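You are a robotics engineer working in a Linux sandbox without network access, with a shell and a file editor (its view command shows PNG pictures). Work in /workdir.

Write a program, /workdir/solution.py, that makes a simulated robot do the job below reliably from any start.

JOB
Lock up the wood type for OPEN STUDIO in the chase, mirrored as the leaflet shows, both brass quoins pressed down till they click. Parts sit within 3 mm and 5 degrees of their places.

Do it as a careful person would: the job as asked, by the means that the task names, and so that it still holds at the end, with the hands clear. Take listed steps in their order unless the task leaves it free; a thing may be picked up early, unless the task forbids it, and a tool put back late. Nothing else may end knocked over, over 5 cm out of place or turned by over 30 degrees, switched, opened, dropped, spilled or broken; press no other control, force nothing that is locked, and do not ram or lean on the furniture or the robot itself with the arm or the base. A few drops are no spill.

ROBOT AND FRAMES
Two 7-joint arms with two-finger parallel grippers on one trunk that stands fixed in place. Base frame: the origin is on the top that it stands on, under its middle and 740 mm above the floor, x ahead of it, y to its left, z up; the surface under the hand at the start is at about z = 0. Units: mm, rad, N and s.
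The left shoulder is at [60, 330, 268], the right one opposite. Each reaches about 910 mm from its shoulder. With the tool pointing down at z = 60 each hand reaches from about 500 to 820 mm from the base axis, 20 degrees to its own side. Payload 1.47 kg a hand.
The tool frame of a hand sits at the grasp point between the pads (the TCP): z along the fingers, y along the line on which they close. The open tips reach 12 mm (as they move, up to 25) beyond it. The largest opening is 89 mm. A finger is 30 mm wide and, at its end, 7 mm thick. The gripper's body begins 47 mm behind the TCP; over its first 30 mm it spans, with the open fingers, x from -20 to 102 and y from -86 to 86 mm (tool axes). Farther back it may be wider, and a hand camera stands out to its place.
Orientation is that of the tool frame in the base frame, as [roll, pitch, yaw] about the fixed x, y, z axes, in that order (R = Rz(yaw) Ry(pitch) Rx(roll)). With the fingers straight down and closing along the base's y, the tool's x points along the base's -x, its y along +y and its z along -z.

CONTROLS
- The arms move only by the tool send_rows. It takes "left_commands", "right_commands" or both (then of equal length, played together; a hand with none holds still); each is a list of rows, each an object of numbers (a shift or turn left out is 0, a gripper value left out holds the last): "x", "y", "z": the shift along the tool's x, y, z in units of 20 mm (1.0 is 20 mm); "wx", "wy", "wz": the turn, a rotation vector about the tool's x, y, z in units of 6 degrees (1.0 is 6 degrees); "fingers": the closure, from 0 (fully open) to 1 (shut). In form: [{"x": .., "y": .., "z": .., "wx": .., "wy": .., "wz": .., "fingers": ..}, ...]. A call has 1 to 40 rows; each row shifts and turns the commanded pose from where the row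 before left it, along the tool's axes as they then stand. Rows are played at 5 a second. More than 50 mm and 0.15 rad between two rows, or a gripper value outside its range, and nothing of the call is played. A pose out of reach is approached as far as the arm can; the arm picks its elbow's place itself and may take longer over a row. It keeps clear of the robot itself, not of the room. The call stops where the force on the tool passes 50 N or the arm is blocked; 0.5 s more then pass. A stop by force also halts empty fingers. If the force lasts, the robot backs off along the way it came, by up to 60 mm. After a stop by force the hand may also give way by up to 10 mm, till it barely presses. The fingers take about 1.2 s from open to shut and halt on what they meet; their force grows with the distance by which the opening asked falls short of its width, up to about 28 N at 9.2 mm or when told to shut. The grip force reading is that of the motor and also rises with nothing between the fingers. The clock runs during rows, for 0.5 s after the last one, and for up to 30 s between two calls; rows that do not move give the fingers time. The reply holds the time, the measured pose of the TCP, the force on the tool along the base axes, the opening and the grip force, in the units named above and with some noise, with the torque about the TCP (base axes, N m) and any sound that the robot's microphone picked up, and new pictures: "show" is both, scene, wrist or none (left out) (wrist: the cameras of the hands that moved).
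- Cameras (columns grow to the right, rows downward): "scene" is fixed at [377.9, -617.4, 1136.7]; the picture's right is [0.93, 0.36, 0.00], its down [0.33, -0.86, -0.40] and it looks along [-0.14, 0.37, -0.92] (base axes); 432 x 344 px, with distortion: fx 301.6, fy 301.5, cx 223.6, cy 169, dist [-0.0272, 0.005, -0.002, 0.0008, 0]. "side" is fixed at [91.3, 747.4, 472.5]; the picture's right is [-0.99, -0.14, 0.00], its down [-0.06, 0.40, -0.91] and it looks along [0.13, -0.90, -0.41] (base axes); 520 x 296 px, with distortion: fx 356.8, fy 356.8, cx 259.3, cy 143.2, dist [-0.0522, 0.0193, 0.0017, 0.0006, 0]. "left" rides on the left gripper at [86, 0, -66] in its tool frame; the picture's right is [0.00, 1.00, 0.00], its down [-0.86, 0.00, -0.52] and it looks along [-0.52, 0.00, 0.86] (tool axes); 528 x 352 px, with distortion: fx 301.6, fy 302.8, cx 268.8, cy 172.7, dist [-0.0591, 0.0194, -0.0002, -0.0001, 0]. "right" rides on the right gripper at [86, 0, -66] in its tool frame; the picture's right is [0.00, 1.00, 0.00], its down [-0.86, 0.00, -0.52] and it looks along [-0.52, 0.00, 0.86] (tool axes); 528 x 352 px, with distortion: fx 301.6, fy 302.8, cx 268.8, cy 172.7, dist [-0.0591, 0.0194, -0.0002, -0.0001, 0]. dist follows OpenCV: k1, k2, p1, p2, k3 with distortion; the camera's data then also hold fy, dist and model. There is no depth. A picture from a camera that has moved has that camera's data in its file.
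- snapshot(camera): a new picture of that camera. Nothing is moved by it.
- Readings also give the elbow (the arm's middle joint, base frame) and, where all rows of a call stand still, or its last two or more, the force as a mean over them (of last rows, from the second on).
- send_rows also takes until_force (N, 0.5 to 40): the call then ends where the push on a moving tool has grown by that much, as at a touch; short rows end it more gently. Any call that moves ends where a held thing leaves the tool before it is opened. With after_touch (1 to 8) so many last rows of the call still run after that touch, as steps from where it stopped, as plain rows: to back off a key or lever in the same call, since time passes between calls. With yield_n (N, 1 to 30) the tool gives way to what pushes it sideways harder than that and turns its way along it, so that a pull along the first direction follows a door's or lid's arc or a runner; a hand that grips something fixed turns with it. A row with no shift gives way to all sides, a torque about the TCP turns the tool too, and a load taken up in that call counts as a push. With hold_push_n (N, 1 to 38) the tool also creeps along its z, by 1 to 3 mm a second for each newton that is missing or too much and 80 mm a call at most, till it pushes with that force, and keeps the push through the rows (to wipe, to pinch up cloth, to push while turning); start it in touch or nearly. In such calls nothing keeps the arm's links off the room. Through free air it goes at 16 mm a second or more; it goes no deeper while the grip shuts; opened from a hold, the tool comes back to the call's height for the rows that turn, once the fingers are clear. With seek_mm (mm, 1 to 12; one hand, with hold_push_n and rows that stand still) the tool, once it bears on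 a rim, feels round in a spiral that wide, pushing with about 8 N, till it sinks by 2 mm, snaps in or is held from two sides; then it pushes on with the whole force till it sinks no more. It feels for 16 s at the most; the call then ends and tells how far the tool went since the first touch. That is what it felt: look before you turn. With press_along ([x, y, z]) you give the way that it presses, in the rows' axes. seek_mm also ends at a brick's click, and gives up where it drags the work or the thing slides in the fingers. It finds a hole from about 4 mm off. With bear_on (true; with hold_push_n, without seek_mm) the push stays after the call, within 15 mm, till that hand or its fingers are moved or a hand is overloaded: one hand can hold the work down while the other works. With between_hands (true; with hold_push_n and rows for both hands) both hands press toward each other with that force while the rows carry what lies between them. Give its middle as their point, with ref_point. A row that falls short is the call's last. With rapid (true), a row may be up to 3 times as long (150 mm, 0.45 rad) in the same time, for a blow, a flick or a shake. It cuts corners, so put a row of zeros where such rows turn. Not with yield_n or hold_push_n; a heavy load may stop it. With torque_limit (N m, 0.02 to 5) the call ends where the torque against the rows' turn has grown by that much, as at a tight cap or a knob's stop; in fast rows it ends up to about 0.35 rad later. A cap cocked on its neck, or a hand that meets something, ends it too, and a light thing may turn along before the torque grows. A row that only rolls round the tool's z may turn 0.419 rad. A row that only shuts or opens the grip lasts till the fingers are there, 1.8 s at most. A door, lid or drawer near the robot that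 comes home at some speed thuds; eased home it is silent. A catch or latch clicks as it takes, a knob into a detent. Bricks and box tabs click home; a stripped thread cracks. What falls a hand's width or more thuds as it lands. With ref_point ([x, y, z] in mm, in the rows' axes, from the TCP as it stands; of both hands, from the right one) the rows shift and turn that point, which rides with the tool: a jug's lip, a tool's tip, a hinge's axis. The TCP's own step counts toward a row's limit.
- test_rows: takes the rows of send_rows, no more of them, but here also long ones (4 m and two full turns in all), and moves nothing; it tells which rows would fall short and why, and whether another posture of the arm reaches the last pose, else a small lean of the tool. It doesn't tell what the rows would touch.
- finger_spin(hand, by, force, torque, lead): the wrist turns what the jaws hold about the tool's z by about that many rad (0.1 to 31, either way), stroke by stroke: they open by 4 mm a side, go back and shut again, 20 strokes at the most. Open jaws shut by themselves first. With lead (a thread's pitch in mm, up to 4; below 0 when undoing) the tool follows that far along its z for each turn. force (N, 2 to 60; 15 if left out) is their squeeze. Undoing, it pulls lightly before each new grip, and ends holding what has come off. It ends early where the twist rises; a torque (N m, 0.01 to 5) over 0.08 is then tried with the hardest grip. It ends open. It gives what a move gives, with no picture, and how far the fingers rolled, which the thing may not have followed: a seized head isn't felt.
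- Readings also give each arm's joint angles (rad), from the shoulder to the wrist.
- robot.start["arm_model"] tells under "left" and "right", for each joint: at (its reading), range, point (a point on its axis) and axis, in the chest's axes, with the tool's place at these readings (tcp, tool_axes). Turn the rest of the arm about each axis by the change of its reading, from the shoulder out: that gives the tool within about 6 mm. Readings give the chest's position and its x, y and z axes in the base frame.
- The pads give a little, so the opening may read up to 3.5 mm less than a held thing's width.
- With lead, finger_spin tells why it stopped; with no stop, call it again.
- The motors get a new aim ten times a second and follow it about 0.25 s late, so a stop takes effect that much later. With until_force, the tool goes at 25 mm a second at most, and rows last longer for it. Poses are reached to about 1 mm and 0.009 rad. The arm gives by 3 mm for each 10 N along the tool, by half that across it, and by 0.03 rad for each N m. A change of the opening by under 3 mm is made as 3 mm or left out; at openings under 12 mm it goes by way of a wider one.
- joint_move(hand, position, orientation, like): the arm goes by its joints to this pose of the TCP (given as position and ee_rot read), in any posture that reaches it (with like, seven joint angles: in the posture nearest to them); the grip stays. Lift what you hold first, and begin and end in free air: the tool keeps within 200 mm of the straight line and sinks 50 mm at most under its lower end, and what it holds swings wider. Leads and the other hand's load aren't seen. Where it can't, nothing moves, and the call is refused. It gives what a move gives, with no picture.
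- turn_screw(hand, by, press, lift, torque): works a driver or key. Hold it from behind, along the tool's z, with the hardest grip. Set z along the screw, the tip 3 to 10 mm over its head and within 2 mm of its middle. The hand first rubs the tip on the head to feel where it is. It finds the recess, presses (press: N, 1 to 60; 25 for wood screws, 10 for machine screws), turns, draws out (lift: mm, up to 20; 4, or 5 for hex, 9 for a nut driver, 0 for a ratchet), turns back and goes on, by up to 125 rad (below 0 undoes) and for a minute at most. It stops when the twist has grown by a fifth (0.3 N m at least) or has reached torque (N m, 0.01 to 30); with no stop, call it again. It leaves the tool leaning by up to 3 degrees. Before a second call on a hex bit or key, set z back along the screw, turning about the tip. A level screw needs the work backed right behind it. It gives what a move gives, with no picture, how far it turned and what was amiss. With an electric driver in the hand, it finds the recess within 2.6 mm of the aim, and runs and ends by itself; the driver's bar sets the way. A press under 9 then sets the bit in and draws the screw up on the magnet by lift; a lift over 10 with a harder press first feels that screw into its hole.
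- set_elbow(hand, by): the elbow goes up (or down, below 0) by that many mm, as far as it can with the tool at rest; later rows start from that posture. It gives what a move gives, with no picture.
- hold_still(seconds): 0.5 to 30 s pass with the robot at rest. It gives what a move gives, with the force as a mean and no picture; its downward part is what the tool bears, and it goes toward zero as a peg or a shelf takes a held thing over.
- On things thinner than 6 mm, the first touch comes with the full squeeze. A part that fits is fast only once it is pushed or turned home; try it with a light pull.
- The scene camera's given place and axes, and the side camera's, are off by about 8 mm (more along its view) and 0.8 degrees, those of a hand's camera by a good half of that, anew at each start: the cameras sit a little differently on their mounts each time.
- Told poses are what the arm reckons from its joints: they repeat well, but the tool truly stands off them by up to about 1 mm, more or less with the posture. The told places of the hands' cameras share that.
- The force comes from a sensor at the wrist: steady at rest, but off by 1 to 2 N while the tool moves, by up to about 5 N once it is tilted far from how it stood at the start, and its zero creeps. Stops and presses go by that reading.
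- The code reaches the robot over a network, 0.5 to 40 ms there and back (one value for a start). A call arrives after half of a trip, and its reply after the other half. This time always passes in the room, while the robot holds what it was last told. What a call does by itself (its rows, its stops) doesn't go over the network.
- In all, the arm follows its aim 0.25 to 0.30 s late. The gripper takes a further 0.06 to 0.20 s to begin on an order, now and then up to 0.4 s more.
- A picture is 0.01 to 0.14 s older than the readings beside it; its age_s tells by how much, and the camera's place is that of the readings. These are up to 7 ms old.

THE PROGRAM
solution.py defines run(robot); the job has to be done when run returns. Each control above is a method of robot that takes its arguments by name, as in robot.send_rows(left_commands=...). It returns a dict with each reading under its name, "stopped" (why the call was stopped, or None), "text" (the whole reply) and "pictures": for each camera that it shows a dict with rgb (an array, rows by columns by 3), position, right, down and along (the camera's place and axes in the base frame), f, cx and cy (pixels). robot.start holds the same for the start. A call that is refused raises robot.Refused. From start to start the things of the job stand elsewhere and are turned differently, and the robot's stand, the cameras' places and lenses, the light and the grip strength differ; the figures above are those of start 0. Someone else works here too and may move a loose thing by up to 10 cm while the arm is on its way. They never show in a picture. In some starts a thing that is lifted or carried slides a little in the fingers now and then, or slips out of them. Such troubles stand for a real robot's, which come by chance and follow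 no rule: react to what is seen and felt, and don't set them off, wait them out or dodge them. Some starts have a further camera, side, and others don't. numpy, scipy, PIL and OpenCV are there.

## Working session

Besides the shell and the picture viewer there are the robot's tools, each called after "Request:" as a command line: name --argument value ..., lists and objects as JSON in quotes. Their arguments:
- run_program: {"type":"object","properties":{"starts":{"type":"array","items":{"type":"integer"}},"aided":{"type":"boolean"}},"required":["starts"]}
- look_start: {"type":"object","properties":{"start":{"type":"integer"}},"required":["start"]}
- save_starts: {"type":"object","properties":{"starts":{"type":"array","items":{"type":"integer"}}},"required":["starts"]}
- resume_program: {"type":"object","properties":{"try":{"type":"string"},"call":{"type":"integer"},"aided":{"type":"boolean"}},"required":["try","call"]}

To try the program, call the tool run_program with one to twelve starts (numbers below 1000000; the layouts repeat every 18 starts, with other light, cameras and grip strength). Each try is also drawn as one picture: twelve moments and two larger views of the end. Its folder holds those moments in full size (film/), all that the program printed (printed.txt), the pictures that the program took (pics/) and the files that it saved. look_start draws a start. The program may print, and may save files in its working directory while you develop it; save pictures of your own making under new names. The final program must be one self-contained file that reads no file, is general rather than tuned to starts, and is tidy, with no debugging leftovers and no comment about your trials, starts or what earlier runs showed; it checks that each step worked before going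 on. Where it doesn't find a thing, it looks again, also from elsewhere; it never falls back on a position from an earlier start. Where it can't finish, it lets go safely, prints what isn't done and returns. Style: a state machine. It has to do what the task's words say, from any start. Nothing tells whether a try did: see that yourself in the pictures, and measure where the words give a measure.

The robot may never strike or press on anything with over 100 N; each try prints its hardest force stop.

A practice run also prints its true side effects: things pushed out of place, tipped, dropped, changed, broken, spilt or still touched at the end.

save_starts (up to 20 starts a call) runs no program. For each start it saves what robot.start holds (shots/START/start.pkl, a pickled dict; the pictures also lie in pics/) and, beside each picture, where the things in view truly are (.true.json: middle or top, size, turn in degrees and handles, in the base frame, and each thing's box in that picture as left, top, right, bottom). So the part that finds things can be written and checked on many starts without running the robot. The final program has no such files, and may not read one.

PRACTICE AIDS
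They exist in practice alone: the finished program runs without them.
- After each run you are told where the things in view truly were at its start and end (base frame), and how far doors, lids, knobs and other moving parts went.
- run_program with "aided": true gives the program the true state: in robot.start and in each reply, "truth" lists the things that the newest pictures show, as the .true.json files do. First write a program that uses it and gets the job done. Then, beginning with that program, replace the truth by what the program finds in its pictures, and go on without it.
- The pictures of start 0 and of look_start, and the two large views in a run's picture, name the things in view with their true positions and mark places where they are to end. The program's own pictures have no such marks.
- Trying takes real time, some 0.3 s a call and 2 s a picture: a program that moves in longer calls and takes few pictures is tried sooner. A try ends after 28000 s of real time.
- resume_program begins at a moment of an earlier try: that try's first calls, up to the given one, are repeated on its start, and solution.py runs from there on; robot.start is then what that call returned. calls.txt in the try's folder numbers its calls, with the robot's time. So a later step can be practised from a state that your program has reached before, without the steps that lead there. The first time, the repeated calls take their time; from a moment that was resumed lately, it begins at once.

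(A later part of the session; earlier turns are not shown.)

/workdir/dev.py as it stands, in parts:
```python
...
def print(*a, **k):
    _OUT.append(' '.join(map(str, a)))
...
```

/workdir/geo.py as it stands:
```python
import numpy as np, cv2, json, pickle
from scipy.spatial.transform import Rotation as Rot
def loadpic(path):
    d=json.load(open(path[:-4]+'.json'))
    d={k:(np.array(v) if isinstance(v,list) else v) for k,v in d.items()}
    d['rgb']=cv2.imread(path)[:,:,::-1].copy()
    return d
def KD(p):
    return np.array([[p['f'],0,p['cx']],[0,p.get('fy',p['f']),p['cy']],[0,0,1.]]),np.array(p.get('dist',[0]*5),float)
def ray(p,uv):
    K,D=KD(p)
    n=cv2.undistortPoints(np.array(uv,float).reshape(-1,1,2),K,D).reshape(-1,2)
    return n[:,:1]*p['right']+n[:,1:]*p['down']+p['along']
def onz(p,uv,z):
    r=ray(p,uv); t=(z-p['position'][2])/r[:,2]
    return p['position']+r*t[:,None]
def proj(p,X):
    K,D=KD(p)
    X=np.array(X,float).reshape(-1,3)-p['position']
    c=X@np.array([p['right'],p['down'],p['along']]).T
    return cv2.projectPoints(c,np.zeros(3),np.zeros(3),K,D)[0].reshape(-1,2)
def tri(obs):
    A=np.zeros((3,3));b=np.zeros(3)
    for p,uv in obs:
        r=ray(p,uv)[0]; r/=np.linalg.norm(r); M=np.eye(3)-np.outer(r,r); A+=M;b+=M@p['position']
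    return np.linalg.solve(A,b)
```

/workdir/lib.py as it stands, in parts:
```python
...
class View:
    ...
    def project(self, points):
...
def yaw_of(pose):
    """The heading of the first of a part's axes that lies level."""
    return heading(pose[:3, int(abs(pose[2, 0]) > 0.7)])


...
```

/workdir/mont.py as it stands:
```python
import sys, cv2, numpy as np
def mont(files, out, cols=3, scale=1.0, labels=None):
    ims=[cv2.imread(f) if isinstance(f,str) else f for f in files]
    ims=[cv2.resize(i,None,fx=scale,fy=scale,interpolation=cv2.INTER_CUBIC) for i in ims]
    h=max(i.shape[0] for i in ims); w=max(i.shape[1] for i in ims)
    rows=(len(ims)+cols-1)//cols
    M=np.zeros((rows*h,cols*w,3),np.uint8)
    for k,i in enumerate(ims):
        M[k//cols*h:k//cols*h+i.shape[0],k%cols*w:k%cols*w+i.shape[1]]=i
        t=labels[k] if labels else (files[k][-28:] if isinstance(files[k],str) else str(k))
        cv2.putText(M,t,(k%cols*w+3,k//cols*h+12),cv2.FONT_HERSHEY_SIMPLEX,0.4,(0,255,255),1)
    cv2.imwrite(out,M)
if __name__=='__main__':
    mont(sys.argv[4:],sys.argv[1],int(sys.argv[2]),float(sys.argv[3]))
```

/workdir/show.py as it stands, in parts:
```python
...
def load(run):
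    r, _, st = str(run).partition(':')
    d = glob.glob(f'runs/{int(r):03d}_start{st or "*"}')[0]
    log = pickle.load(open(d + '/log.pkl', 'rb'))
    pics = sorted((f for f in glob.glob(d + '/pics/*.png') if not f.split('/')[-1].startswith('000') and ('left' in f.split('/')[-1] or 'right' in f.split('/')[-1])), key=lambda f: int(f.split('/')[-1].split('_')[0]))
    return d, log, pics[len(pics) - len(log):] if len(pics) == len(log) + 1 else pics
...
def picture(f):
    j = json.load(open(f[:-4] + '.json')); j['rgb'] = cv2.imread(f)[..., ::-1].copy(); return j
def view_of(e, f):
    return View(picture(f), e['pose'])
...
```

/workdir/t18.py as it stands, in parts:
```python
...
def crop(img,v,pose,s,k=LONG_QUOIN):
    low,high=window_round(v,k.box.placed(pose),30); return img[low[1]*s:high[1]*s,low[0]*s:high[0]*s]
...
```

View /workdir/runs/017_start8/film.png

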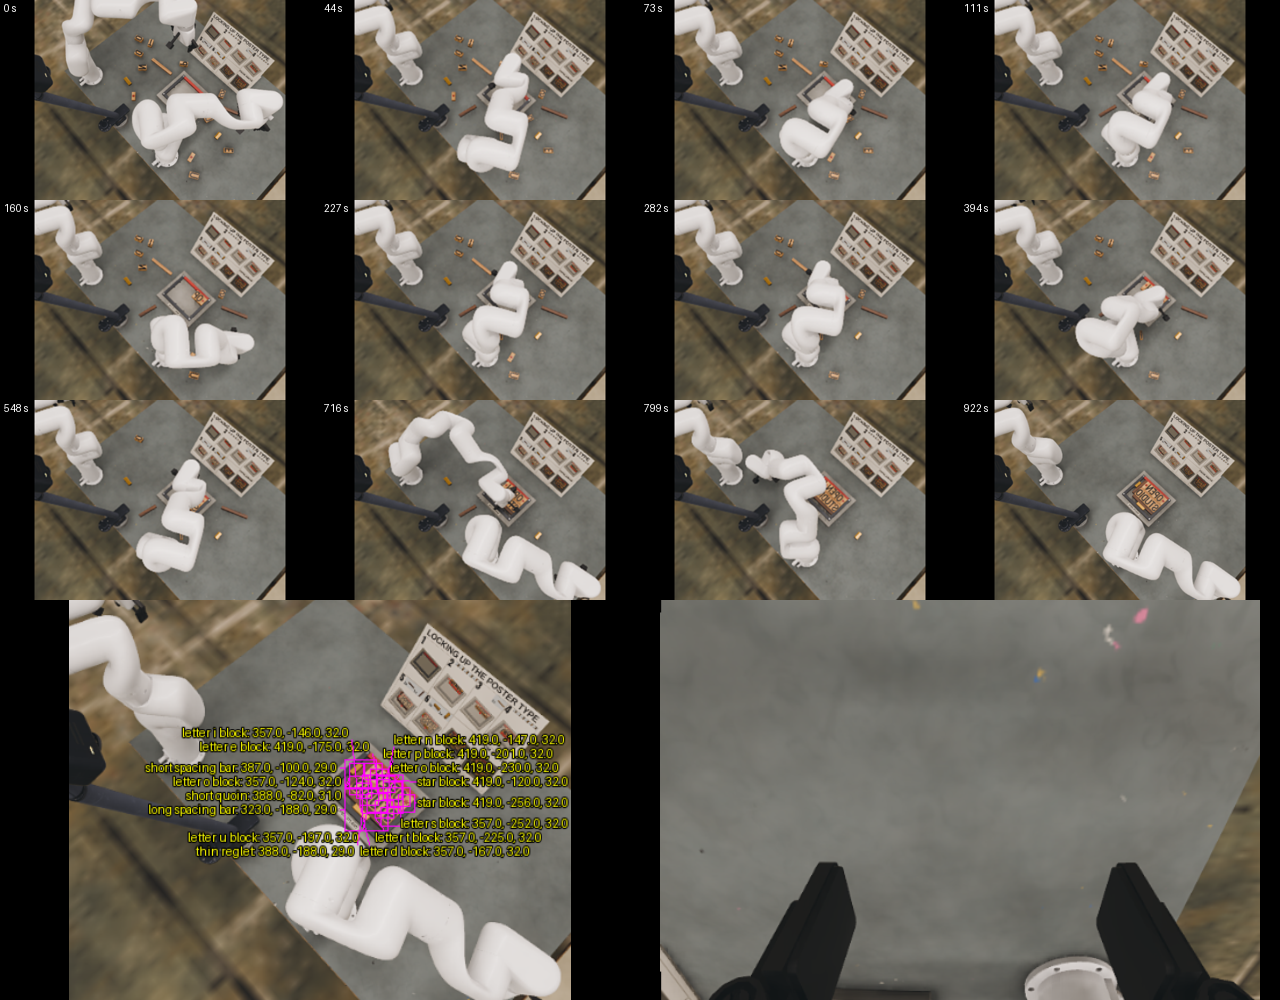

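```bash
cd /workdir && for s in 4 6 7; do echo == $s; grep -n -A4 "CALIBRATE" runs/017_start$s/out.txt | cut -c1-500 | grep -v mount | head -4; grep  "  loose" runs/017_start$s/out.txt | sed -n '1p;$p' | cut -c1-700; grep -c SEARCH runs/017_start$s/out.txt; done; sed -n '/SEARCH D/,$p' runs/017_start7/out.txt | cut -c1-250 | head -40
```

```text
== 4
2:#0 t=0 CALIBRATE  [left]
3-    #3 joint_move left t=8.8 at [210.9, 699.1, 200.1] F [0.0, -0.2, -0.1] w 88.8   [ -65.  -12.   -3.  134.   -1.   58. -119.]
4-    #14 joint_move right t=28.6 at [208.3, -700.1, 199.3] F [0.2, -0.2, 0.1] w 88.8   [-68. -12.  -1. 134.  -0.  57. 120.]
5-  chase [370.   29.8  20. ] 0.07 leaflet [588.3  16.9] 3.1
  loose E(528,-138):0.77 reglet(536,192):0.91 D(412,264):0.86 short bar(593,347):0.89 O(408,354):0.86 T(372,498):0.88 star(390,-332):0.93 O(518,-290):0.87 I(521,-211):0.83 short quoin(400,-202):0.88 U(298,-183):0.80 S(228,-180):0.87 N(100,191):0.80 short quoin(207,383):0.86 star(260,230):0.91 leads [[67, -133], [112, -157]]
  loose short quoin(400,-202):0.88 short quoin(208,381):0.76 leads [[-53, 110], [671, -188], [508, -645], [664, 121], [689, 231], [-54, 245], [184, 359], [746, -131], [686, 16], [742, -229], [-54, -255], [-54, -63], [-54, -206], [515, 708], [703, -71], [-54, 395], [678, 709], [226, -728], [226, -679], [-38, -704], [10, -702], [486, -680], [708, -679], [658, -130], [753, 89], [617, -129], [613, 14]]
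52
== 6
2:#0 t=0 CALIBRATE  [left]
3-    #13 joint_move right t=25.6 at [209.8, -700.8, 199.8] F [0.0, 0.1, 0.0] w 88.7   [-66. -11.  -1. 134.  -0.  58. 116.]
4-  chase [320.1 179.9  20. ] -0.14 leaflet [529.1 147. ] -9.2
  loose short bar(432,429):0.84 long quoin(373,424):0.91 O(558,511):0.85 reglet(395,586):0.89 star(392,-177):0.95 I(348,7):0.89 N(296,371):0.86 short quoin(330,-138):0.93 U(270,-23):0.88 S(143,138):0.87 D(122,207):0.90 short bar(126,-88):0.88 star(191,373):0.91 P(205,437):0.85 leads [[307, 631], [648, 15], [617, 227], [670, 354]]
  loose short bar(433,430):0.76 long quoin(373,424):0.88 short quoin(330,-139):0.91 short bar(125,-89):0.81 leads [[648, 15], [617, 227], [670, 354], [607, -84], [702, 223], [604, 26], [614, 155], [267, -528], [38, -75], [647, -108], [125, -534], [349, -534], [274, -473], [479, -557], [665, 276], [569, 285], [778, 467], [665, 110], [612, 311], [778, 513], [778, 635], [452, -712], [150, -681], [771, 26], [780, 311], [779, 366], [778, 419], [721, 136], [779, 175]]
47
== 7
2:#0 t=0 CALIBRATE  [left]
3-    #13 joint_move left t=25.0 at [211.3, 700.2, 200.8] F [0.0, 0.0, 0.0] w 88.8   [-66. -12.  -2. 134.  -0.  58. 110.]
4-  chase [ 370.2 -170.3   20. ] 0.53 leaflet [ 604.  -130.3] -0.8
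  loose short bar(552,-198):0.85 D(449,12):0.86 star(433,160):0.90 O(381,-527):0.91 long bar(525,-431):0.77 U(410,-383):0.86 N(377,15):0.85 long quoin(131,-16):0.92 P(321,157):0.85 E(295,-405):0.81 S(220,-391):0.81 star(198,-262):0.91 T(233,22):0.85 leads [[708, -17], [723, 74], [260, 220], [251, -461], [718, -368]]
  loose short bar(552,-201):0.71 O(450,11):0.78 long bar(527,-432):0.78 long quoin(131,-17):0.91 I(259,-456):0.88 O(265,241):0.88 short quoin(74,-532):0.91 leads [[708, -17], [723, 74], [718, -368], [-54, -259], [-53, -97], [381, 537], [-54, -469], [674, -277], [-53, 103], [-53, 239], [-53, -610], [-53, 389], [417, 488], [85, 520], [242, 610], [83, 587], [770, -248], [658, -137], [654, -11], [662, 127], [622, -305], [630, -205], [628, -63], [633, 66], [705, -83], [751, -81], [752, -8], [644, -345], [707, -130]]
52
#290 t=536 SEARCH D [right]
  loose short bar(552,-198):0.82 O(450,15):0.73 long bar(526,-433):0.73 long quoin(131,-17):0.91 I(259,-456):0.88 O(265,241):0.88 short quoin(73,-532):0.89 leads [[708, -17], [723, 74], [718, -368], [-54, -259], [-53, -97], [381, 537], [-54, -469], [
#292 t=539 SEARCH D [right]
  loose short bar(552,-198):0.82 O(450,15):0.73 long bar(526,-433):0.73 long quoin(131,-17):0.91 I(259,-456):0.88 O(265,241):0.88 short quoin(73,-532):0.89 leads [[708, -17], [723, 74], [718, -368], [-54, -259], [-53, -97], [381, 537], [-54, -469], [
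#294 t=543 SEARCH D [right]
  loose short bar(552,-198):0.82 O(450,15):0.73 long bar(526,-433):0.73 long quoin(131,-17):0.91 I(259,-456):0.88 O(265,241):0.88 short quoin(73,-532):0.89 leads [[708, -17], [723, 74], [718, -368], [-54, -259], [-53, -97], [381, 537], [-54, -469], [
#294 t=543 SEARCH D [right]
    #295 set_elbow right t=544.9 at [195.0, 88.3, 258.2] F [0.2, -0.5, 0.7] w 88.8   [  6. -15.  61. 119.  14.  69.  16.]
  loose short bar(552,-198):0.82 O(450,15):0.73 long bar(526,-433):0.73 long quoin(131,-17):0.91 I(259,-456):0.88 O(265,241):0.88 short quoin(73,-532):0.89 leads [[708, -17], [723, 74], [718, -368], [-54, -259], [-53, -97], [381, 537], [-54, -469], [
#299 t=556 SEARCH D [left]
  loose short bar(552,-198):0.82 O(450,15):0.73 long bar(526,-433):0.73 long quoin(131,-17):0.91 I(259,-456):0.88 O(265,241):0.88 short quoin(73,-532):0.89 leads [[708, -17], [723, 74], [718, -368], [-54, -259], [-53, -97], [381, 537], [-54, -469], [
#303 t=563 SEARCH D [right]
  loose short bar(552,-198):0.82 O(450,15):0.73 long bar(526,-433):0.73 long quoin(131,-17):0.91 I(259,-456):0.88 O(265,241):0.88 short quoin(74,-532):0.91 leads [[708, -17], [723, 74], [718, -368], [-54, -259], [-53, -97], [381, 537], [-54, -469], [
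#305 t=566 SEARCH D [right]
  loose short bar(552,-198):0.82 O(450,15):0.73 long bar(526,-433):0.73 long quoin(131,-17):0.91 I(259,-456):0.88 O(265,241):0.88 short quoin(74,-532):0.91 leads [[708, -17], [723, 74], [718, -368], [-54, -259], [-53, -97], [381, 537], [-54, -469], [
#309 t=571 SEARCH D [left]
  loose short bar(552,-198):0.82 O(450,15):0.73 long bar(526,-433):0.73 long quoin(131,-17):0.91 I(259,-456):0.88 O(265,241):0.88 short quoin(74,-532):0.91 leads [[708, -17], [723, 74], [718, -368], [-54, -259], [-53, -97], [381, 537], [-54, -469], [
#311 t=575 SEARCH D [left]
  loose short bar(552,-198):0.82 O(450,15):0.73 long bar(526,-433):0.73 long quoin(131,-17):0.91 I(259,-456):0.88 O(265,241):0.88 short quoin(74,-532):0.91 leads [[708, -17], [723, 74], [718, -368], [-54, -259], [-53, -97], [381, 537], [-54, -469], [
#313 t=577 SEARCH D [left]
SEARCH: the right hand finds no way to [ -80. -180.  260.]
#315 t=580 RECOVER D [right]
#317 t=582 SEARCH D [right]
  loose short bar(552,-198):0.82 O(450,15):0.73 long bar(526,-433):0.73 long quoin(131,-17):0.91 I(259,-456):0.88 O(265,241):0.88 short quoin(74,-532):0.91 leads [[708, -17], [723, 74], [718, -368], [-54, -259], [-53, -97], [381, 537], [-54, -469], [
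#321 t=586 SEARCH D [left]
  loose short bar(552,-198):0.82 O(450,15):0.73 long bar(526,-433):0.73 long quoin(131,-17):0.91 I(259,-456):0.88 O(265,241):0.88 short quoin(74,-532):0.91 leads [[708, -17], [723, 74], [718, -368], [-54, -259], [-53, -97], [381, 537], [-54, -469], [
#323 t=588 SEARCH D [left]
SEARCH: the left hand finds no way to [-80. 150. 260.]
#323 t=588 RECOVER D [left]
#325 t=590 SEARCH D [left]
SEARCH: the right hand finds no way to [ -80. -150.  260.]
#327 t=592 RECOVER D [right]
#329 t=595 SEARCH D [right]
  loose short bar(552,-198):0.82 O(450,15):0.73 long bar(526,-433):0.73 long quoin(131,-17):0.91 I(259,-456):0.88 O(265,241):0.88 short quoin(74,-532):0.91 leads [[708, -17], [723, 74], [718, -368], [-54, -259], [-53, -97], [381, 537], [-54, -469], [
#333 t=598 SEARCH D [right]
    #334 set_elbow right t=600.1 at [-70.3, -482.5, 206.9] F [0.0, -0.1, 0.3] w 88.8   [-119.  -60.   -9.  164.   -8.   77.   18.]
  loose short bar(556,-206):0.86 O(450,15):0.73 long bar(526,-433):0.73 long quoin(131,-17):0.91 I(259,-456):0.88 O(265,241):0.88 short quoin(74,-532):0.91 leads [[708, -17], [723, 74], [718, -368], [-54, -259], [-53, -97], [381, 537], [-54, -469], [
#336 t=604 SEARCH D [right]
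    #339 joint_move right t=610.0 at [209.1, -700.1, 199.4] F [0.2, -0.3, 0.4] w 88.8   [-68. -12.  -0. 134.   0.  58. 119.]
  loose short bar(556,-206):0.86 O(450,15):0.73 long bar(526,-433):0.73 long quoin(131,-17):0.91 I(259,-456):0.88 O(265,241):0.88 short quoin(74,-532):0.91 leads [[708, -17], [723, 74], [718, -368], [-54, -259], [-53, -97], [381, 537], [-54, -469], [
```

```bash
cd /workdir && cat > hist.py <<'E'
"""hist.py run:start x y : history of the loose part near (x,y)"""
from show import *
d,log,pics=load(sys.argv[1]); xy=np.array(list(map(float,sys.argv[2:4]))); last=None
for i,e in enumerate(log):
    now=[(n,np.round(p[:3,3],1).tolist(),round(float(yaw_of(p))),round(s,2),round(g,2)) for n,p,s,g in e['loose'] if np.linalg.norm(p[:2,3]-xy)<45]
    if now!=last: print(i-1,'#',log[i-1]['n'],now)
    last=now
E
python3 hist.py 17:7 450 13; python3 hist.py 17:4 207 383; python3 hist.py 17:6 110 -86; python3 hist.py 17:4 102 -148
```

```text
-1 # 399 []
7 # 21 [('D', [449.0, 12.2, 11.5], 177, np.float64(0.86), np.float64(1.08))]
22 # 119 [('D', [450.2, 10.8, 11.5], 176, np.float64(0.86), np.float64(0.79))]
29 # 171 [('D', [454.7, 9.5, 11.5], 178, np.float64(0.8), np.float64(1.9))]
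31 # 179 [('O', [449.6, 10.5, 11.5], 176, np.float64(0.86), np.float64(0.92))]
40 # 247 [('O', [450.2, 15.0, 11.5], 177, np.float64(0.73), np.float64(1.15))]
67 # 368 [('O', [450.2, 15.0, 11.5], 177, np.float64(0.73), 0.9)]
68 # 374 [('O', [450.0, 11.5, 11.5], 176, np.float64(0.78), np.float64(0.73))]
-1 # 545 []
7 # 22 [('short quoin', [207.2, 383.3, 7.7], -129, np.float64(0.86), np.float64(1.74))]
15 # 75 [('short quoin', [207.4, 381.4, 7.7], -129, np.float64(0.72), np.float64(1.47))]
16 # 77 [('short quoin', [207.9, 381.5, 7.7], -129, np.float64(0.76), np.float64(0.84))]
-1 # 483 []
7 # 21 [('short bar', [126.2, -88.4, 9.0], 81, np.float64(0.88), np.float64(1.54))]
12 # 54 [('short bar', [121.7, -87.9, 9.0], 82, np.float64(0.85), np.float64(1.43))]
21 # 113 [('short bar', [122.7, -88.7, 9.0], 82, np.float64(0.71), np.float64(1.16))]
22 # 115 [('short bar', [127.2, -89.7, 9.0], 81, np.float64(0.87), np.float64(1.2))]
36 # 215 [('short bar', [127.4, -89.1, 9.0], 82, np.float64(0.79), np.float64(1.17))]
48 # 304 [('short bar', [127.5, -90.4, 9.0], 82, np.float64(0.81), np.float64(0.94))]
79 # 444 [('short bar', [125.3, -89.1, 9.0], 82, np.float64(0.81), np.float64(0.83))]
-1 # 545 []
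14 # 69 [('long bar', [101.3, -147.8, 9.0], 59, np.float64(0.89), np.float64(1.18))]
35 # 217 [('long bar', [102.5, -147.5, 9.0], 59, np.float64(0.77), np.float64(0.92))]
56 # 373 [('long bar', [102.8, -147.8, 9.0], 59, np.float64(0.73), np.float64(0.73))]
57 # 380 []
```

```bash
cd /workdir && cat > crop.py <<'E'
"""crop.py out run:start idx x y ... : crops round a table point"""
from show import *
ims=[];labels=[]
a=sys.argv[1:]
for k in range(0,len(a),4):
    d,log,pics=load(a[k]); i=a[k+1]
    i=next(k for k,e in enumerate(log) if e['n']>=int(i[1:])) if i[0]=='n' else int(i)
    e=log[i]; v=view_of(e,pics[i]); p=v.project(np.array([float(a[k+2]),float(a[k+3]),10.]))
    img=picture(pics[i])['rgb']; img=cv2.copyMakeBorder(img,90,90,90,90,cv2.BORDER_CONSTANT)
    x,y=np.int32(np.clip(p,0,v.size-1))+90
    ims.append(cv2.resize(img[y-80:y+80,x-90:x+90,::-1],None,fx=2.3,fy=2.3,interpolation=cv2.INTER_CUBIC)); labels.append(f'{a[k]} {i} #{e["n"]}')
mont(ims,'v/crop.png',3,1,labels)
E
python3 crop.py 17:7 22 450 13 17:7 29 450 13 17:7 31 450 13 17:7 40 450 13 17:7 68 450 13 17:4 7 207 383 17:4 16 207 383 17:6 7 110 -86 17:6 79 110 -86
```

```text
(no output)
```

View /workdir/v/crop.png

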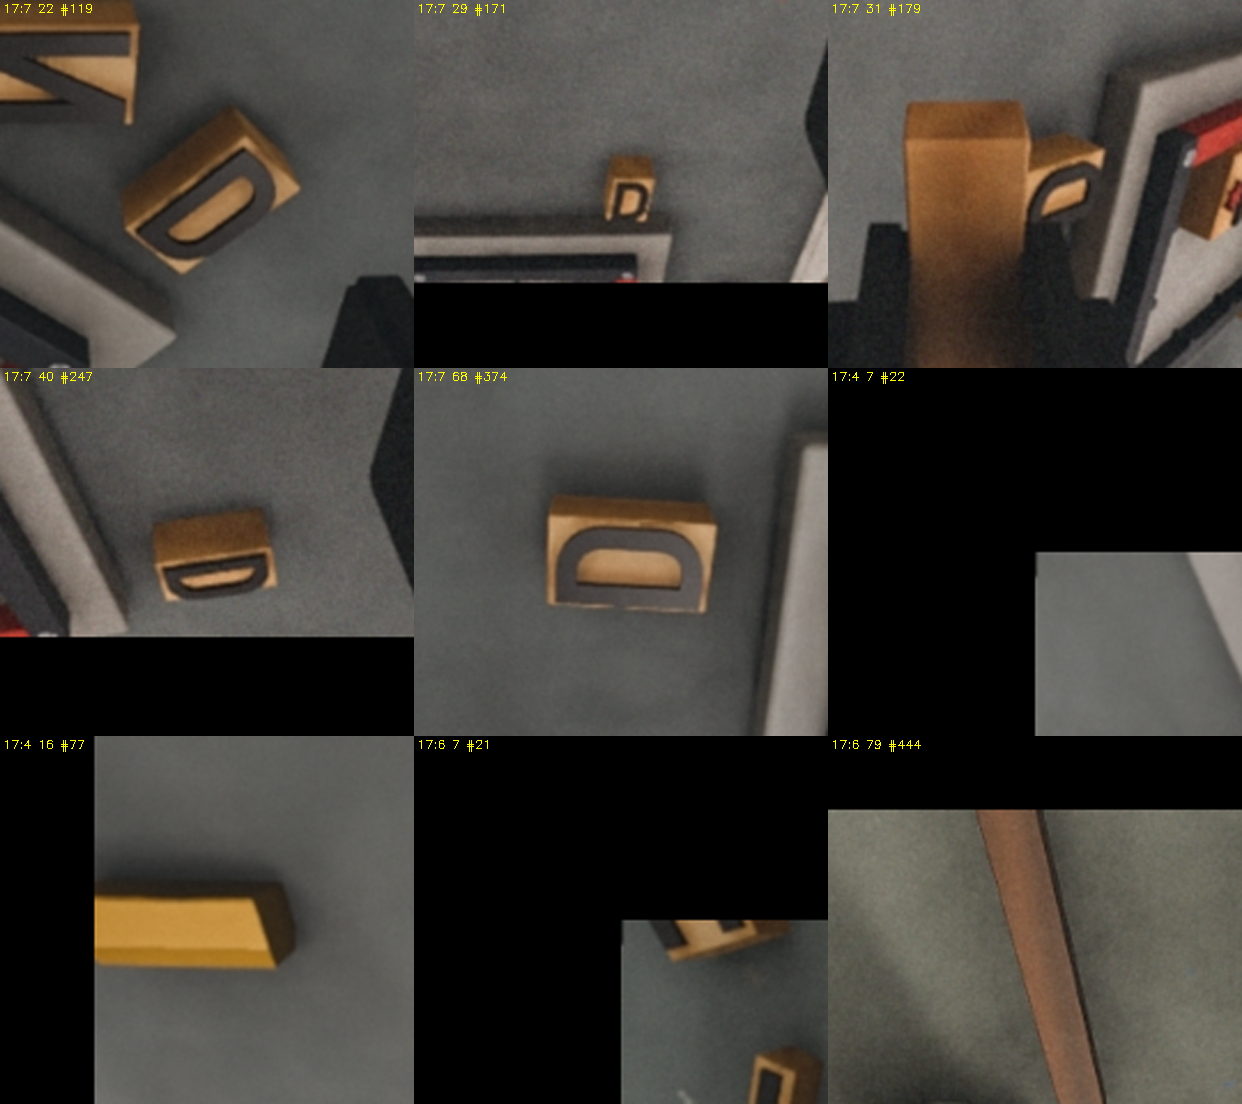

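```bash
cd /workdir && sed -n '/SET_IN reglet/,/SEARCH long quoin/p' runs/017_start4/out.txt | grep -v "  loose" | cut -c1-230 | sed -n '1,12p;45,110p'
```

```text
#197 t=365 SET_IN reglet [right]
  in hand reglet moved [-0.   0.5  0.2] turned [ 0.1  0.2 -0.2] score 0.72 w 12.0
    #202 send_rows right t=376.8 at [369.0, 56.2, 52.8] F [-0.5, 0.5, 0.0] w 12.0 stopped in row 18 (right hand): TOUCH  
#204 t=379 PUSH_HOME reglet [right]
    #210 send_rows right t=388.2 at [423.7, 12.2, 44.2] F [-1.7, -0.2, -0.2] w 88.8 stopped in row 15 (right hand): TOUCH  
  forme N(0.1,0.3,0.2|0.79) star(-0.1,0.2,0.1|0.76) reglet(-0.2,1.4,0.0|0.79) off [-0.3  0.1  0. ]
#212 t=392 APPROACH S [right]
    #215 joint_move right t=399.9 at [212.4, -700.7, 200.1] F [-0.6, -0.3, -0.2] w 88.8   [-68. -11.   0. 134.   0.  57. -29.]
  S at [ 227.8 -179.3   11.5] up [0. 0. 1.] score 0.88 left w50.0 o66.0 lean 0 rest False q [-32.  25. -45. 110.  22.  55. -51.] -> PICK
#217 t=407 PICK S [left]
#221 t=415 SET_IN S [left]
  in hand S moved [ 0.9 -0.1  0.5] turned [ 0.1 -1.3  0.2] score 0.74 w 50.1
#297 t=555 APPROACH D [right]
  D at [411.1 264.5  11.5] up [0. 0. 1.] score 0.88 right w50.0 o66.0 lean 0 rest False q [-104.  -57.  145.   54.   30.   76.   64.] -> PICK
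#299 t=559 PICK D [right]
#303 t=567 SET_IN D [right]
  in hand D moved [ 0.   0.4 -0.1] turned [ 0.1  0.5 -0. ] score 0.76 w 50.1
    #308 send_rows right t=576.9 at [344.9, 40.7, 52.8] F [-0.3, 0.0, 1.1] w 50.1 stopped in row 7 (right hand): TOUCH  
#310 t=579 PUSH_HOME D [right]
    #316 send_rows right t=588.2 at [327.5, 36.8, 60.9] F [-2.2, -0.6, 0.3] w 4.4 stopped in row 20 (right hand): TOUCH  
  forme T(0.3,0.1,0.1|0.82) U(0.0,-0.1,0.3|0.84) D(-2.9,0.2,0.2|0.77) off [-0.4  0.  -0. ]
#318 t=592 PUSH_HOME D [right]
    #323 send_rows right t=601.3 at [356.8, 8.6, 50.3] F [0.3, 1.4, -0.6] w 88.8 stopped in row 14 (right hand): TOUCH  
  forme T(0.4,0.3,0.1|0.84) U(0.4,-0.0,0.4|0.83) D(0.4,0.2,0.0|0.83) off [-0.2 -0.3 -0. ]
#325 t=605 APPROACH I [right]
  I at [ 521.  -211.1   11.5] up [-0.  0.  1.] score 0.83 right w50.0 o66.0 lean 0 rest False q [-99. -17. 111. 125.  21.  50.  -2.] -> PICK
#327 t=610 PICK I [right]
#331 t=618 SET_IN I [right]
  in hand I moved [0.1 0.3 0.1] turned [ 0.2  1.3 -0.1] score 0.84 w 50.1
    #336 send_rows right t=628.7 at [344.5, 66.3, 53.1] F [0.6, 0.9, 0.7] w 50.1 stopped in row 12 (right hand): TOUCH  
#338 t=631 PUSH_HOME I [right]
    #340 set_elbow right t=633.4 at [344.9, 69.1, 79.2] F [-0.1, 0.1, -0.2] w 56.0   [-91. -19. 145. 123.  19.  41. 131.]
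    #345 send_rows right t=641.3 at [327.2, 65.7, 59.3] F [-2.3, -0.1, 0.0] w 4.4 stopped in row 19 (right hand): TOUCH  
  forme U(0.6,-0.3,0.2|0.83) D(0.3,-0.2,0.1|0.83) I(0.1,0.1,0.0|0.73) off [ 0.  -0.6 -0. ]
#347 t=645 APPROACH O [right]
    #350 joint_move right t=653.1 at [208.7, -700.5, 200.4] F [0.2, -0.1, -0.2] w 88.4   [-68. -12.   0. 134.  -1.  58. 120.]
  O at [408.  353.4  11.5] up [-0.  0.  1.] score 0.86 left w50.0 o66.0 lean 0 rest False q [ 36. -19. -33. 151. -14.  47.   7.] -> PICK
#352 t=657 PICK O [left]
#356 t=664 SET_IN O [left]
  in hand O moved [-0.1 -0.   0.5] turned [-0.1 -0.7 -0.1] score 0.74 w 50.1
    #361 send_rows left t=674.9 at [344.3, 80.2, 52.2] F [0.0, 1.5, 0.1] w 50.1 stopped in row 11 (left hand): TOUCH  
#363 t=677 PUSH_HOME O [left]
    #369 send_rows left t=687.0 at [327.1, 83.3, 60.4] F [-1.9, 0.7, 0.4] w 3.6 stopped in row 19 (left hand): TOUCH  
  forme D(-0.6,0.1,0.3|0.80) I(-0.6,0.3,0.1|0.73) O(-1.2,0.4,0.2|0.83) off [0.5 0.6 0. ]
#371 t=690 APPROACH long bar [left]
APPROACH: no way to take the long bar
#373 t=694 RECOVER long bar [left]
#375 t=696 APPROACH long bar [left]
  long bar at [ 101.8 -148.1    9. ] up [ 0. -0.  1.] score 0.79 right w18.0 o34.0 lean 36 rest True q [  61.  -56.  -42.  174.   -1.   67. -109.] -> PICK
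#380 t=712 PICK long bar [right]
#384 t=719 SET_ASIDE long bar [right]
    #385 set_elbow right t=720.5 at [135.7, -168.0, 89.5] F [-0.6, -0.2, -0.8] w 17.9   [  43.  -37.  -17.  176.   24.   60. -134.]
  in hand long bar moved [ 0.   0.3 -0.5] turned [-0.1  0.7  0.1] score 0.51 w 17.9
    #389 send_rows right t=728.9 at [439.8, -368.0, 32.4] F [0.0, 0.1, 0.7] w 17.9 stopped in row 14 (right hand): TOUCH  
#391 t=732 APPROACH long bar [right]
  long bar at [ 439.6 -330.     9. ] up [-0.  0.  1.] score 0.75 right w18.00000000000001 o34.000000000000014 lean 0 rest False q [ 28. -10. -28. 143.  -7.  46. -85.] -> PICK
#393 t=734 PICK long bar [right]
#397 t=741 SET_IN long bar [right]
  in hand long bar moved [-0.5  0.4  2.1] turned [-0.1  0.3 -0.1] score 0.61 w 17.9
#402 t=748 PUSH_HOME long bar [right]
    #408 send_rows right t=760.0 at [320.3, 52.3, 50.1] F [0.2, 0.9, -0.5] w 88.8 stopped in row 15 (right hand): TOUCH  
  forme I(0.1,0.2,0.2|0.80) O(-0.5,0.0,0.3|0.88) long bar(0.0,4.1,0.6|0.75) off [ 0.2 -0.2 -0. ]
#410 t=763 APPROACH short bar [right]
    #413 joint_move right t=772.3 at [209.1, -699.7, 201.9] F [0.3, -0.3, -0.3] w 88.8   [ -65.  -12.   -2.  134.   -1.   57. -115.]
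  short bar at [593.9 348.    9. ] up [-0.  0.  1.] score 0.83 left w18.0 o34.0 lean 0 rest False q [ 16.  18. -16. 110.   6.  53. 123.] -> PICK
#415 t=776 PICK short bar [left]
#419 t=783 SET_IN short bar [left]
  in hand short bar moved [-0.6 -0.2  3.7] turned [-0.1 -0.3  0.1] score 0.63 w 17.9
#424 t=791 PUSH_HOME short bar [left]
    #430 send_rows left t=800.2 at [323.2, 110.3, 60.8] F [-1.2, 1.0, 3.2] w 4.0 stopped in row 9 (left hand): TOUCH  
  forme O(-1.0,0.3,0.5|0.80) long bar(0.0,4.1,0.6|0.75) short bar(-2.2,0.7,0.1|0.58) off [0.6 0.4 0. ]
#432 t=804 PUSH_HOME short bar [left]
    #439 send_rows right t=819.2 at [388.0, 68.2, 53.9] F [0.1, 0.9, -0.6] w 88.8 stopped in row 13 (right hand): TOUCH  
  forme O(0.3,-0.6,0.1|0.80) long bar(0.0,4.1,0.6|0.75) short bar(2.1,0.3,0.2|0.70) off [ 0.5 -0.5  0. ]
#441 t=822 SEARCH long quoin [right]
```

```bash
cd /workdir && grep -n -B12 -A14 "met something behind" runs/017_start5/out.txt | grep -v "  loose" | cut -c1-230; echo ......; grep -n -B10 -A3 -m1 "no room to push" runs/017_start5/out.txt | cut -c1-230; echo .....; sed -n '/APPROACH long quoin/,$p' runs/017_start5/out.txt | cut -c1-250
```

```text
21-    #46 send_rows left t=91.6 at [406.7, 53.3, 51.4] F [0.2, 0.7, 0.2] w 50.0 stopped in row 12 (left hand): TOUCH  
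22-#48 t=94 PUSH_HOME star [left]
23-    #54 send_rows left t=103.8 at [389.6, 44.5, 60.6] F [-1.8, 0.4, 0.1] w 4.8 stopped in row 21 (left hand): TOUCH  
24-  forme star(0.1,0.1,0.1|0.87) off [-0.4 -0.1  0. ]
25-#56 t=107 APPROACH O [left]
26-  O at [325.4 -56.4  11.5] up [-0. -0.  1.] score 0.88 left w50.0 o66.0 lean 0 rest False q [ -9.  11. -48. 125.  11.  48. -67.] -> PICK
27-#58 t=111 PICK O [left]
28-#62 t=118 SET_IN O [left]
29-  in hand O moved [-0.5  0.1 -0.4] turned [-0.1 -0.8  0.1] score 0.72 w 50.0
30-    #67 send_rows left t=129.5 at [407.5, 74.9, 51.0] F [0.4, 0.6, 0.3] w 50.0 stopped in row 14 (left hand): TOUCH  
31-#69 t=132 PUSH_HOME O [left]
32-    #74 send_rows left t=137.2 at [371.2, 78.5, 60.5] F [0.3, -0.4, 0.8] w 4.5 stopped in row 4 (left hand): TOUCH  
33:PUSH_HOME: the finger met something behind the O
34-#74 t=137 RECOVER O [left]
35-#77 t=140 PUSH_HOME O [left]
36-    #84 send_rows left t=148.9 at [389.3, 78.3, 60.5] F [-1.9, -0.2, 1.0] w 4.5 stopped in row 20 (left hand): TOUCH  
37-  forme star(0.7,-0.0,0.3|0.90) O(0.2,-0.3,0.9|0.85) off [-0.2 -0.2  0. ]
38-#86 t=152 APPROACH P [left]
39-  P at [431.4 439.2  11.5] up [-0.  0.  1.] score 0.89 left w50.0 o66.0 lean 0 rest False q [ 18.  -8.  -2. 142.  -1.  45. -72.] -> PICK
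40-#88 t=155 PICK P [left]
41-#92 t=163 SET_IN P [left]
42-  in hand P moved [-0.4  0.1 -0. ] turned [0.2 1.  0.4] score 0.78 w 50.0
43-    #97 send_rows left t=176.1 at [406.6, 104.0, 51.5] F [0.1, 1.4, 0.3] w 50.0 stopped in row 12 (left hand): TOUCH  
44-#99 t=178 PUSH_HOME P [left]
45-    #105 send_rows left t=186.3 at [384.8, 105.4, 60.6] F [-1.4, 0.4, 0.7] w 4.5 stopped in row 12 (left hand): TOUCH  
46-  forme star(0.1,-0.1,1.0|0.80) O(0.3,-0.4,0.1|0.85) P(-0.6,-1.1,0.9|0.85) off [-0.2  0.3  0. ]
47-#107 t=190 APPROACH E [left]
......
67-    #151 send_rows left t=271.4 at [389.4, 161.4, 60.5] F [-1.6, -0.6, 0.8] w 4.0 stopped in row 19 (left hand): TOUCH  
68-  forme P(-0.4,-1.3,0.2|0.77) E(-0.4,-0.1,0.6|0.84) N(-0.7,-1.0,0.8|0.81) off [0.2 0.7 0. ]
69-#153 t=275 APPROACH star [left]
70-    #156 joint_move left t=280.4 at [207.4, 699.9, 199.8] F [0.1, -0.6, 0.1] w 88.8   [-65. -12.  -3. 134.  -1.  57. -65.]
71-  star at [ 416.4 -305.6   11.5] up [0. 0. 1.] score 0.91 right w50.0 o66.0 lean 0 rest False q [-17. -13.  19. 147.   6.  45.  50.] -> PICK
72-#158 t=285 PICK star [right]
73-#162 t=293 SET_IN star [right]
74-  in hand star moved [-0.   0.3 -1.1] turned [-0.1  0.5 -0.2] score 0.84 w 50.0
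75-    #167 send_rows right t=304.8 at [405.5, 188.0, 50.3] F [0.3, 1.5, -0.4] w 50.0 stopped in row 16 (right hand): TOUCH  
76-#169 t=307 PUSH_HOME star [right]
77:PUSH_HOME: no room to push the star home
78-#169 t=307 RECOVER star [right]
79-#172 t=311 PUSH_HOME star [right]
80-PUSH_HOME: no room to push the star home
.....
#414 t=754 APPROACH long quoin [right]
  long quoin at [259.5 406.4   7.7] up [-1. -0.  0.] score 0.85 right w56.0 o72.0 lean 25 rest True q [ 67.  47.  10.  76.  -1.  34. 165.] -> PICK
#416 t=758 PICK long quoin [right]
#420 t=766 SET_ASIDE long quoin [right]
  in hand long quoin moved [-0.   0.1  1. ] turned [-0.2  0.8  0. ] score 0.85 w 56.0
    #424 send_rows right t=773.2 at [522.3, -99.5, 31.8] F [0.9, 0.1, -0.1] w 56.0 stopped in row 6 (right hand): TOUCH  
SET_ASIDE: the long quoin met something on its way down
#424 t=773 RECOVER long quoin [right]
#430 t=779 SET_ASIDE long quoin [right]
  in hand long quoin moved [-0.  -0.1  0. ] turned [-0.1  0.1 -0.1] score 0.88 w 56.0
    #434 send_rows right t=783.2 at [518.2, -101.2, 30.6] F [0.6, 0.1, -0.3] w 56.0 stopped in row 7 (right hand): TOUCH  
SET_ASIDE: the long quoin met something on its way down
#434 t=783 RECOVER long quoin [right]
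#440 t=789 SET_ASIDE long quoin [right]
  in hand long quoin moved [-0.  -0.   0.1] turned [-0.1 -0.2 -0.1] score 0.87 w 56.0
    #444 send_rows right t=795.9 at [563.4, -278.6, 25.0] F [0.8, 0.2, 1.3] w 56.0 stopped in row 13 (right hand): TOUCH  
#446 t=799 APPROACH long quoin [right]
  long quoin at [ 561.2 -299.9   11. ] up [0. 0. 1.] score 0.74 right w15.400000000000004 o31.400000000000006 lean 0 rest False q [ 14.  12. -12. 118.   3.  50.  11.] -> PICK
#448 t=803 PICK long quoin [right]
#452 t=810 INSERT long quoin [right]
  in hand long quoin moved [0.  0.1 0.1] turned [-0.1 -0.1  0.3] score 0.86 w 16.0
  quoin 0 0 4.5 5.4 
#458 t=823 PRESS long quoin [right]
    #461 send_rows right t=833.2 at [305.2, 113.5, 65.6] F [-7.5, -12.6, 29.5] w 0.0  {'heard': 'snap'} 
  press -0.6 .0001, 1.0]]
heard: snap
PRESS: the right hand stopped on its way: out of reach
#462 t=834 RECOVER long quoin [right]
#464 t=836 APPROACH short quoin [right]
  short quoin at [ 493.2 -211.4    7.7] up [-1. -0. -0.] score 0.89 right w40.0 o56.0 lean 30 rest True q [ 24.  27.  -3.  96. -10.  84. -19.] -> PICK
#468 t=840 PICK short quoin [right]
#472 t=847 SET_ASIDE short quoin [right]
  in hand short quoin moved [-0.  -0.2 -0.5] turned [-0.1 -1.9  0.1] score 0.62 w 40.0
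    #476 send_rows right t=856.6 at [544.8, -197.7, 26.9] F [0.3, -0.1, 1.6] w 40.0 stopped in row 13 (right hand): TOUCH  
#478 t=860 APPROACH short quoin [right]
  short quoin at [ 529.6 -178.9   11. ] up [-0. -0.  1.] score 0.88 right w15.4 o31.4 lean 0 rest False q [ 15.  10.   3. 120.  -1.  50. -22.] -> PICK
#480 t=863 PICK short quoin [right]
#484 t=870 INSERT short quoin [right]
INSERT: the short quoin cannot be made out in the right hand
#486 t=873 RECOVER short quoin [right]
#491 t=877 SET_ASIDE short quoin [right]
    #492 test: right hand would fall short: row 5 (row 5: the arm would meet the other arm; short by 14.0 mm and 0.017 rad; no clear posture reaches the last pose from here; it does with the tool turned by [0.262, -0.052, 0.0] rad about the base axes
SET_ASIDE: the right hand finds no way to [200. 240.  99.]
#492 t=877 RECOVER short quoin [right]
#497 t=881 SET_ASIDE short quoin [right]
SET_ASIDE: the short quoin cannot be made out in the right hand
#499 t=883 GIVE_UP short quoin [right]
#499 t=883 SET_ASIDE short quoin [right]
GIVE_UP: the short quoin cannot be made out in the right hand
#501 t=885 FINISH short quoin [right]
not done: the short quoin is not in the chase
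    #504 joint_move right t=894.3 at [210.0, -699.9, 198.7] F [0.0, 0.4, -0.6] w 16.0   [-67. -12.  -1. 135.  -0.  57.  70.]
```

```bash
cd /workdir && grep -n -B14 -A3 -m1 "no room to push" runs/017_start9/out.txt | cut -c1-230; sed -n '/PICK long bar/,$p' runs/017_start9/out.txt | cut -c1-200 | head -12; python3 show.py 17:5 n486 n499 n164 && cp v/show.png v/a.png && python3 show.py 17:9 -1 -6 -7 && cp v/show.png v/b.png; python3 show.py 17:4 n409 n431 n440
```

```text
143-    #330 send_rows right t=601.7 at [344.4, 38.0, 53.0] F [1.1, 1.7, 0.8] w 50.0 stopped in row 14 (right hand): TOUCH  
144-#332 t=604 PUSH_HOME D [right]
145-    #338 send_rows right t=613.6 at [327.1, 41.2, 60.8] F [-1.0, -0.1, 0.7] w 4.1 stopped in row 20 (right hand): TOUCH  
146-  forme T(0.4,-0.3,0.4|0.82) U(0.3,-0.3,0.2|0.85) D(0.2,0.2,0.3|0.82) off [ 0.1 -0.3  0. ]
147-#340 t=617 PUSH_HOME reglet [right]
148-    #345 send_rows right t=627.9 at [393.1, 52.9, 50.0] F [0.9, 1.3, 0.1] w 88.7 stopped in row 15 (right hand): TOUCH  
149-  forme N(0.6,0.0,0.1|0.83) star(0.5,0.0,0.2|0.87) reglet(0.0,6.0,0.4|0.79) S(0.2,-0.3,0.5|0.84) T(0.3,-0.3,0.2|0.81) U(0.5,-0.5,0.2|0.82) D(0.3,-0.2,0.2|0.82) off [-0.1 -0.4  0. ]
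150-#347 t=631 APPROACH I [right]
151-  I at [ 277.5 -390.2   11.5] up [ 0. -0.  1.] score 0.88 right w50.0 o66.0 lean 0 rest False q [ 10. -48. -29. 168. -25.  58.  43.] -> PICK
152-#349 t=634 PICK I [right]
153-#353 t=642 SET_IN I [right]
154-  in hand I moved [-1.7  0.1  1.3] turned [-0.   0.5  0.2] score 0.71 w 50.0
155-    #358 send_rows right t=654.3 at [343.8, 66.7, 52.8] F [1.2, 1.4, 0.0] w 50.0 stopped in row 17 (right hand): TOUCH  
156-#360 t=656 PUSH_HOME I [right]
157:PUSH_HOME: no room to push the I home
158-#360 t=656 RECOVER I [right]
159-#363 t=660 PUSH_HOME I [right]
160-PUSH_HOME: no room to push the I home
#409 t=736 PICK long bar [right]
#413 t=743 SET_IN long bar [right]
the long bar cannot go in as it is held
#413 t=743 SET_ASIDE long bar [right]
SET_ASIDE: the long bar cannot be made out in the right hand
#415 t=745 RECOVER long bar [right]
#420 t=749 SET_ASIDE long bar [right]
SET_ASIDE: the long bar cannot be made out in the right hand
#422 t=750 RECOVER long bar [right]
#427 t=754 SET_ASIDE long bar [right]
SET_ASIDE: the long bar cannot be made out in the right hand
#429 t=755 RECOVER long bar [right]
```

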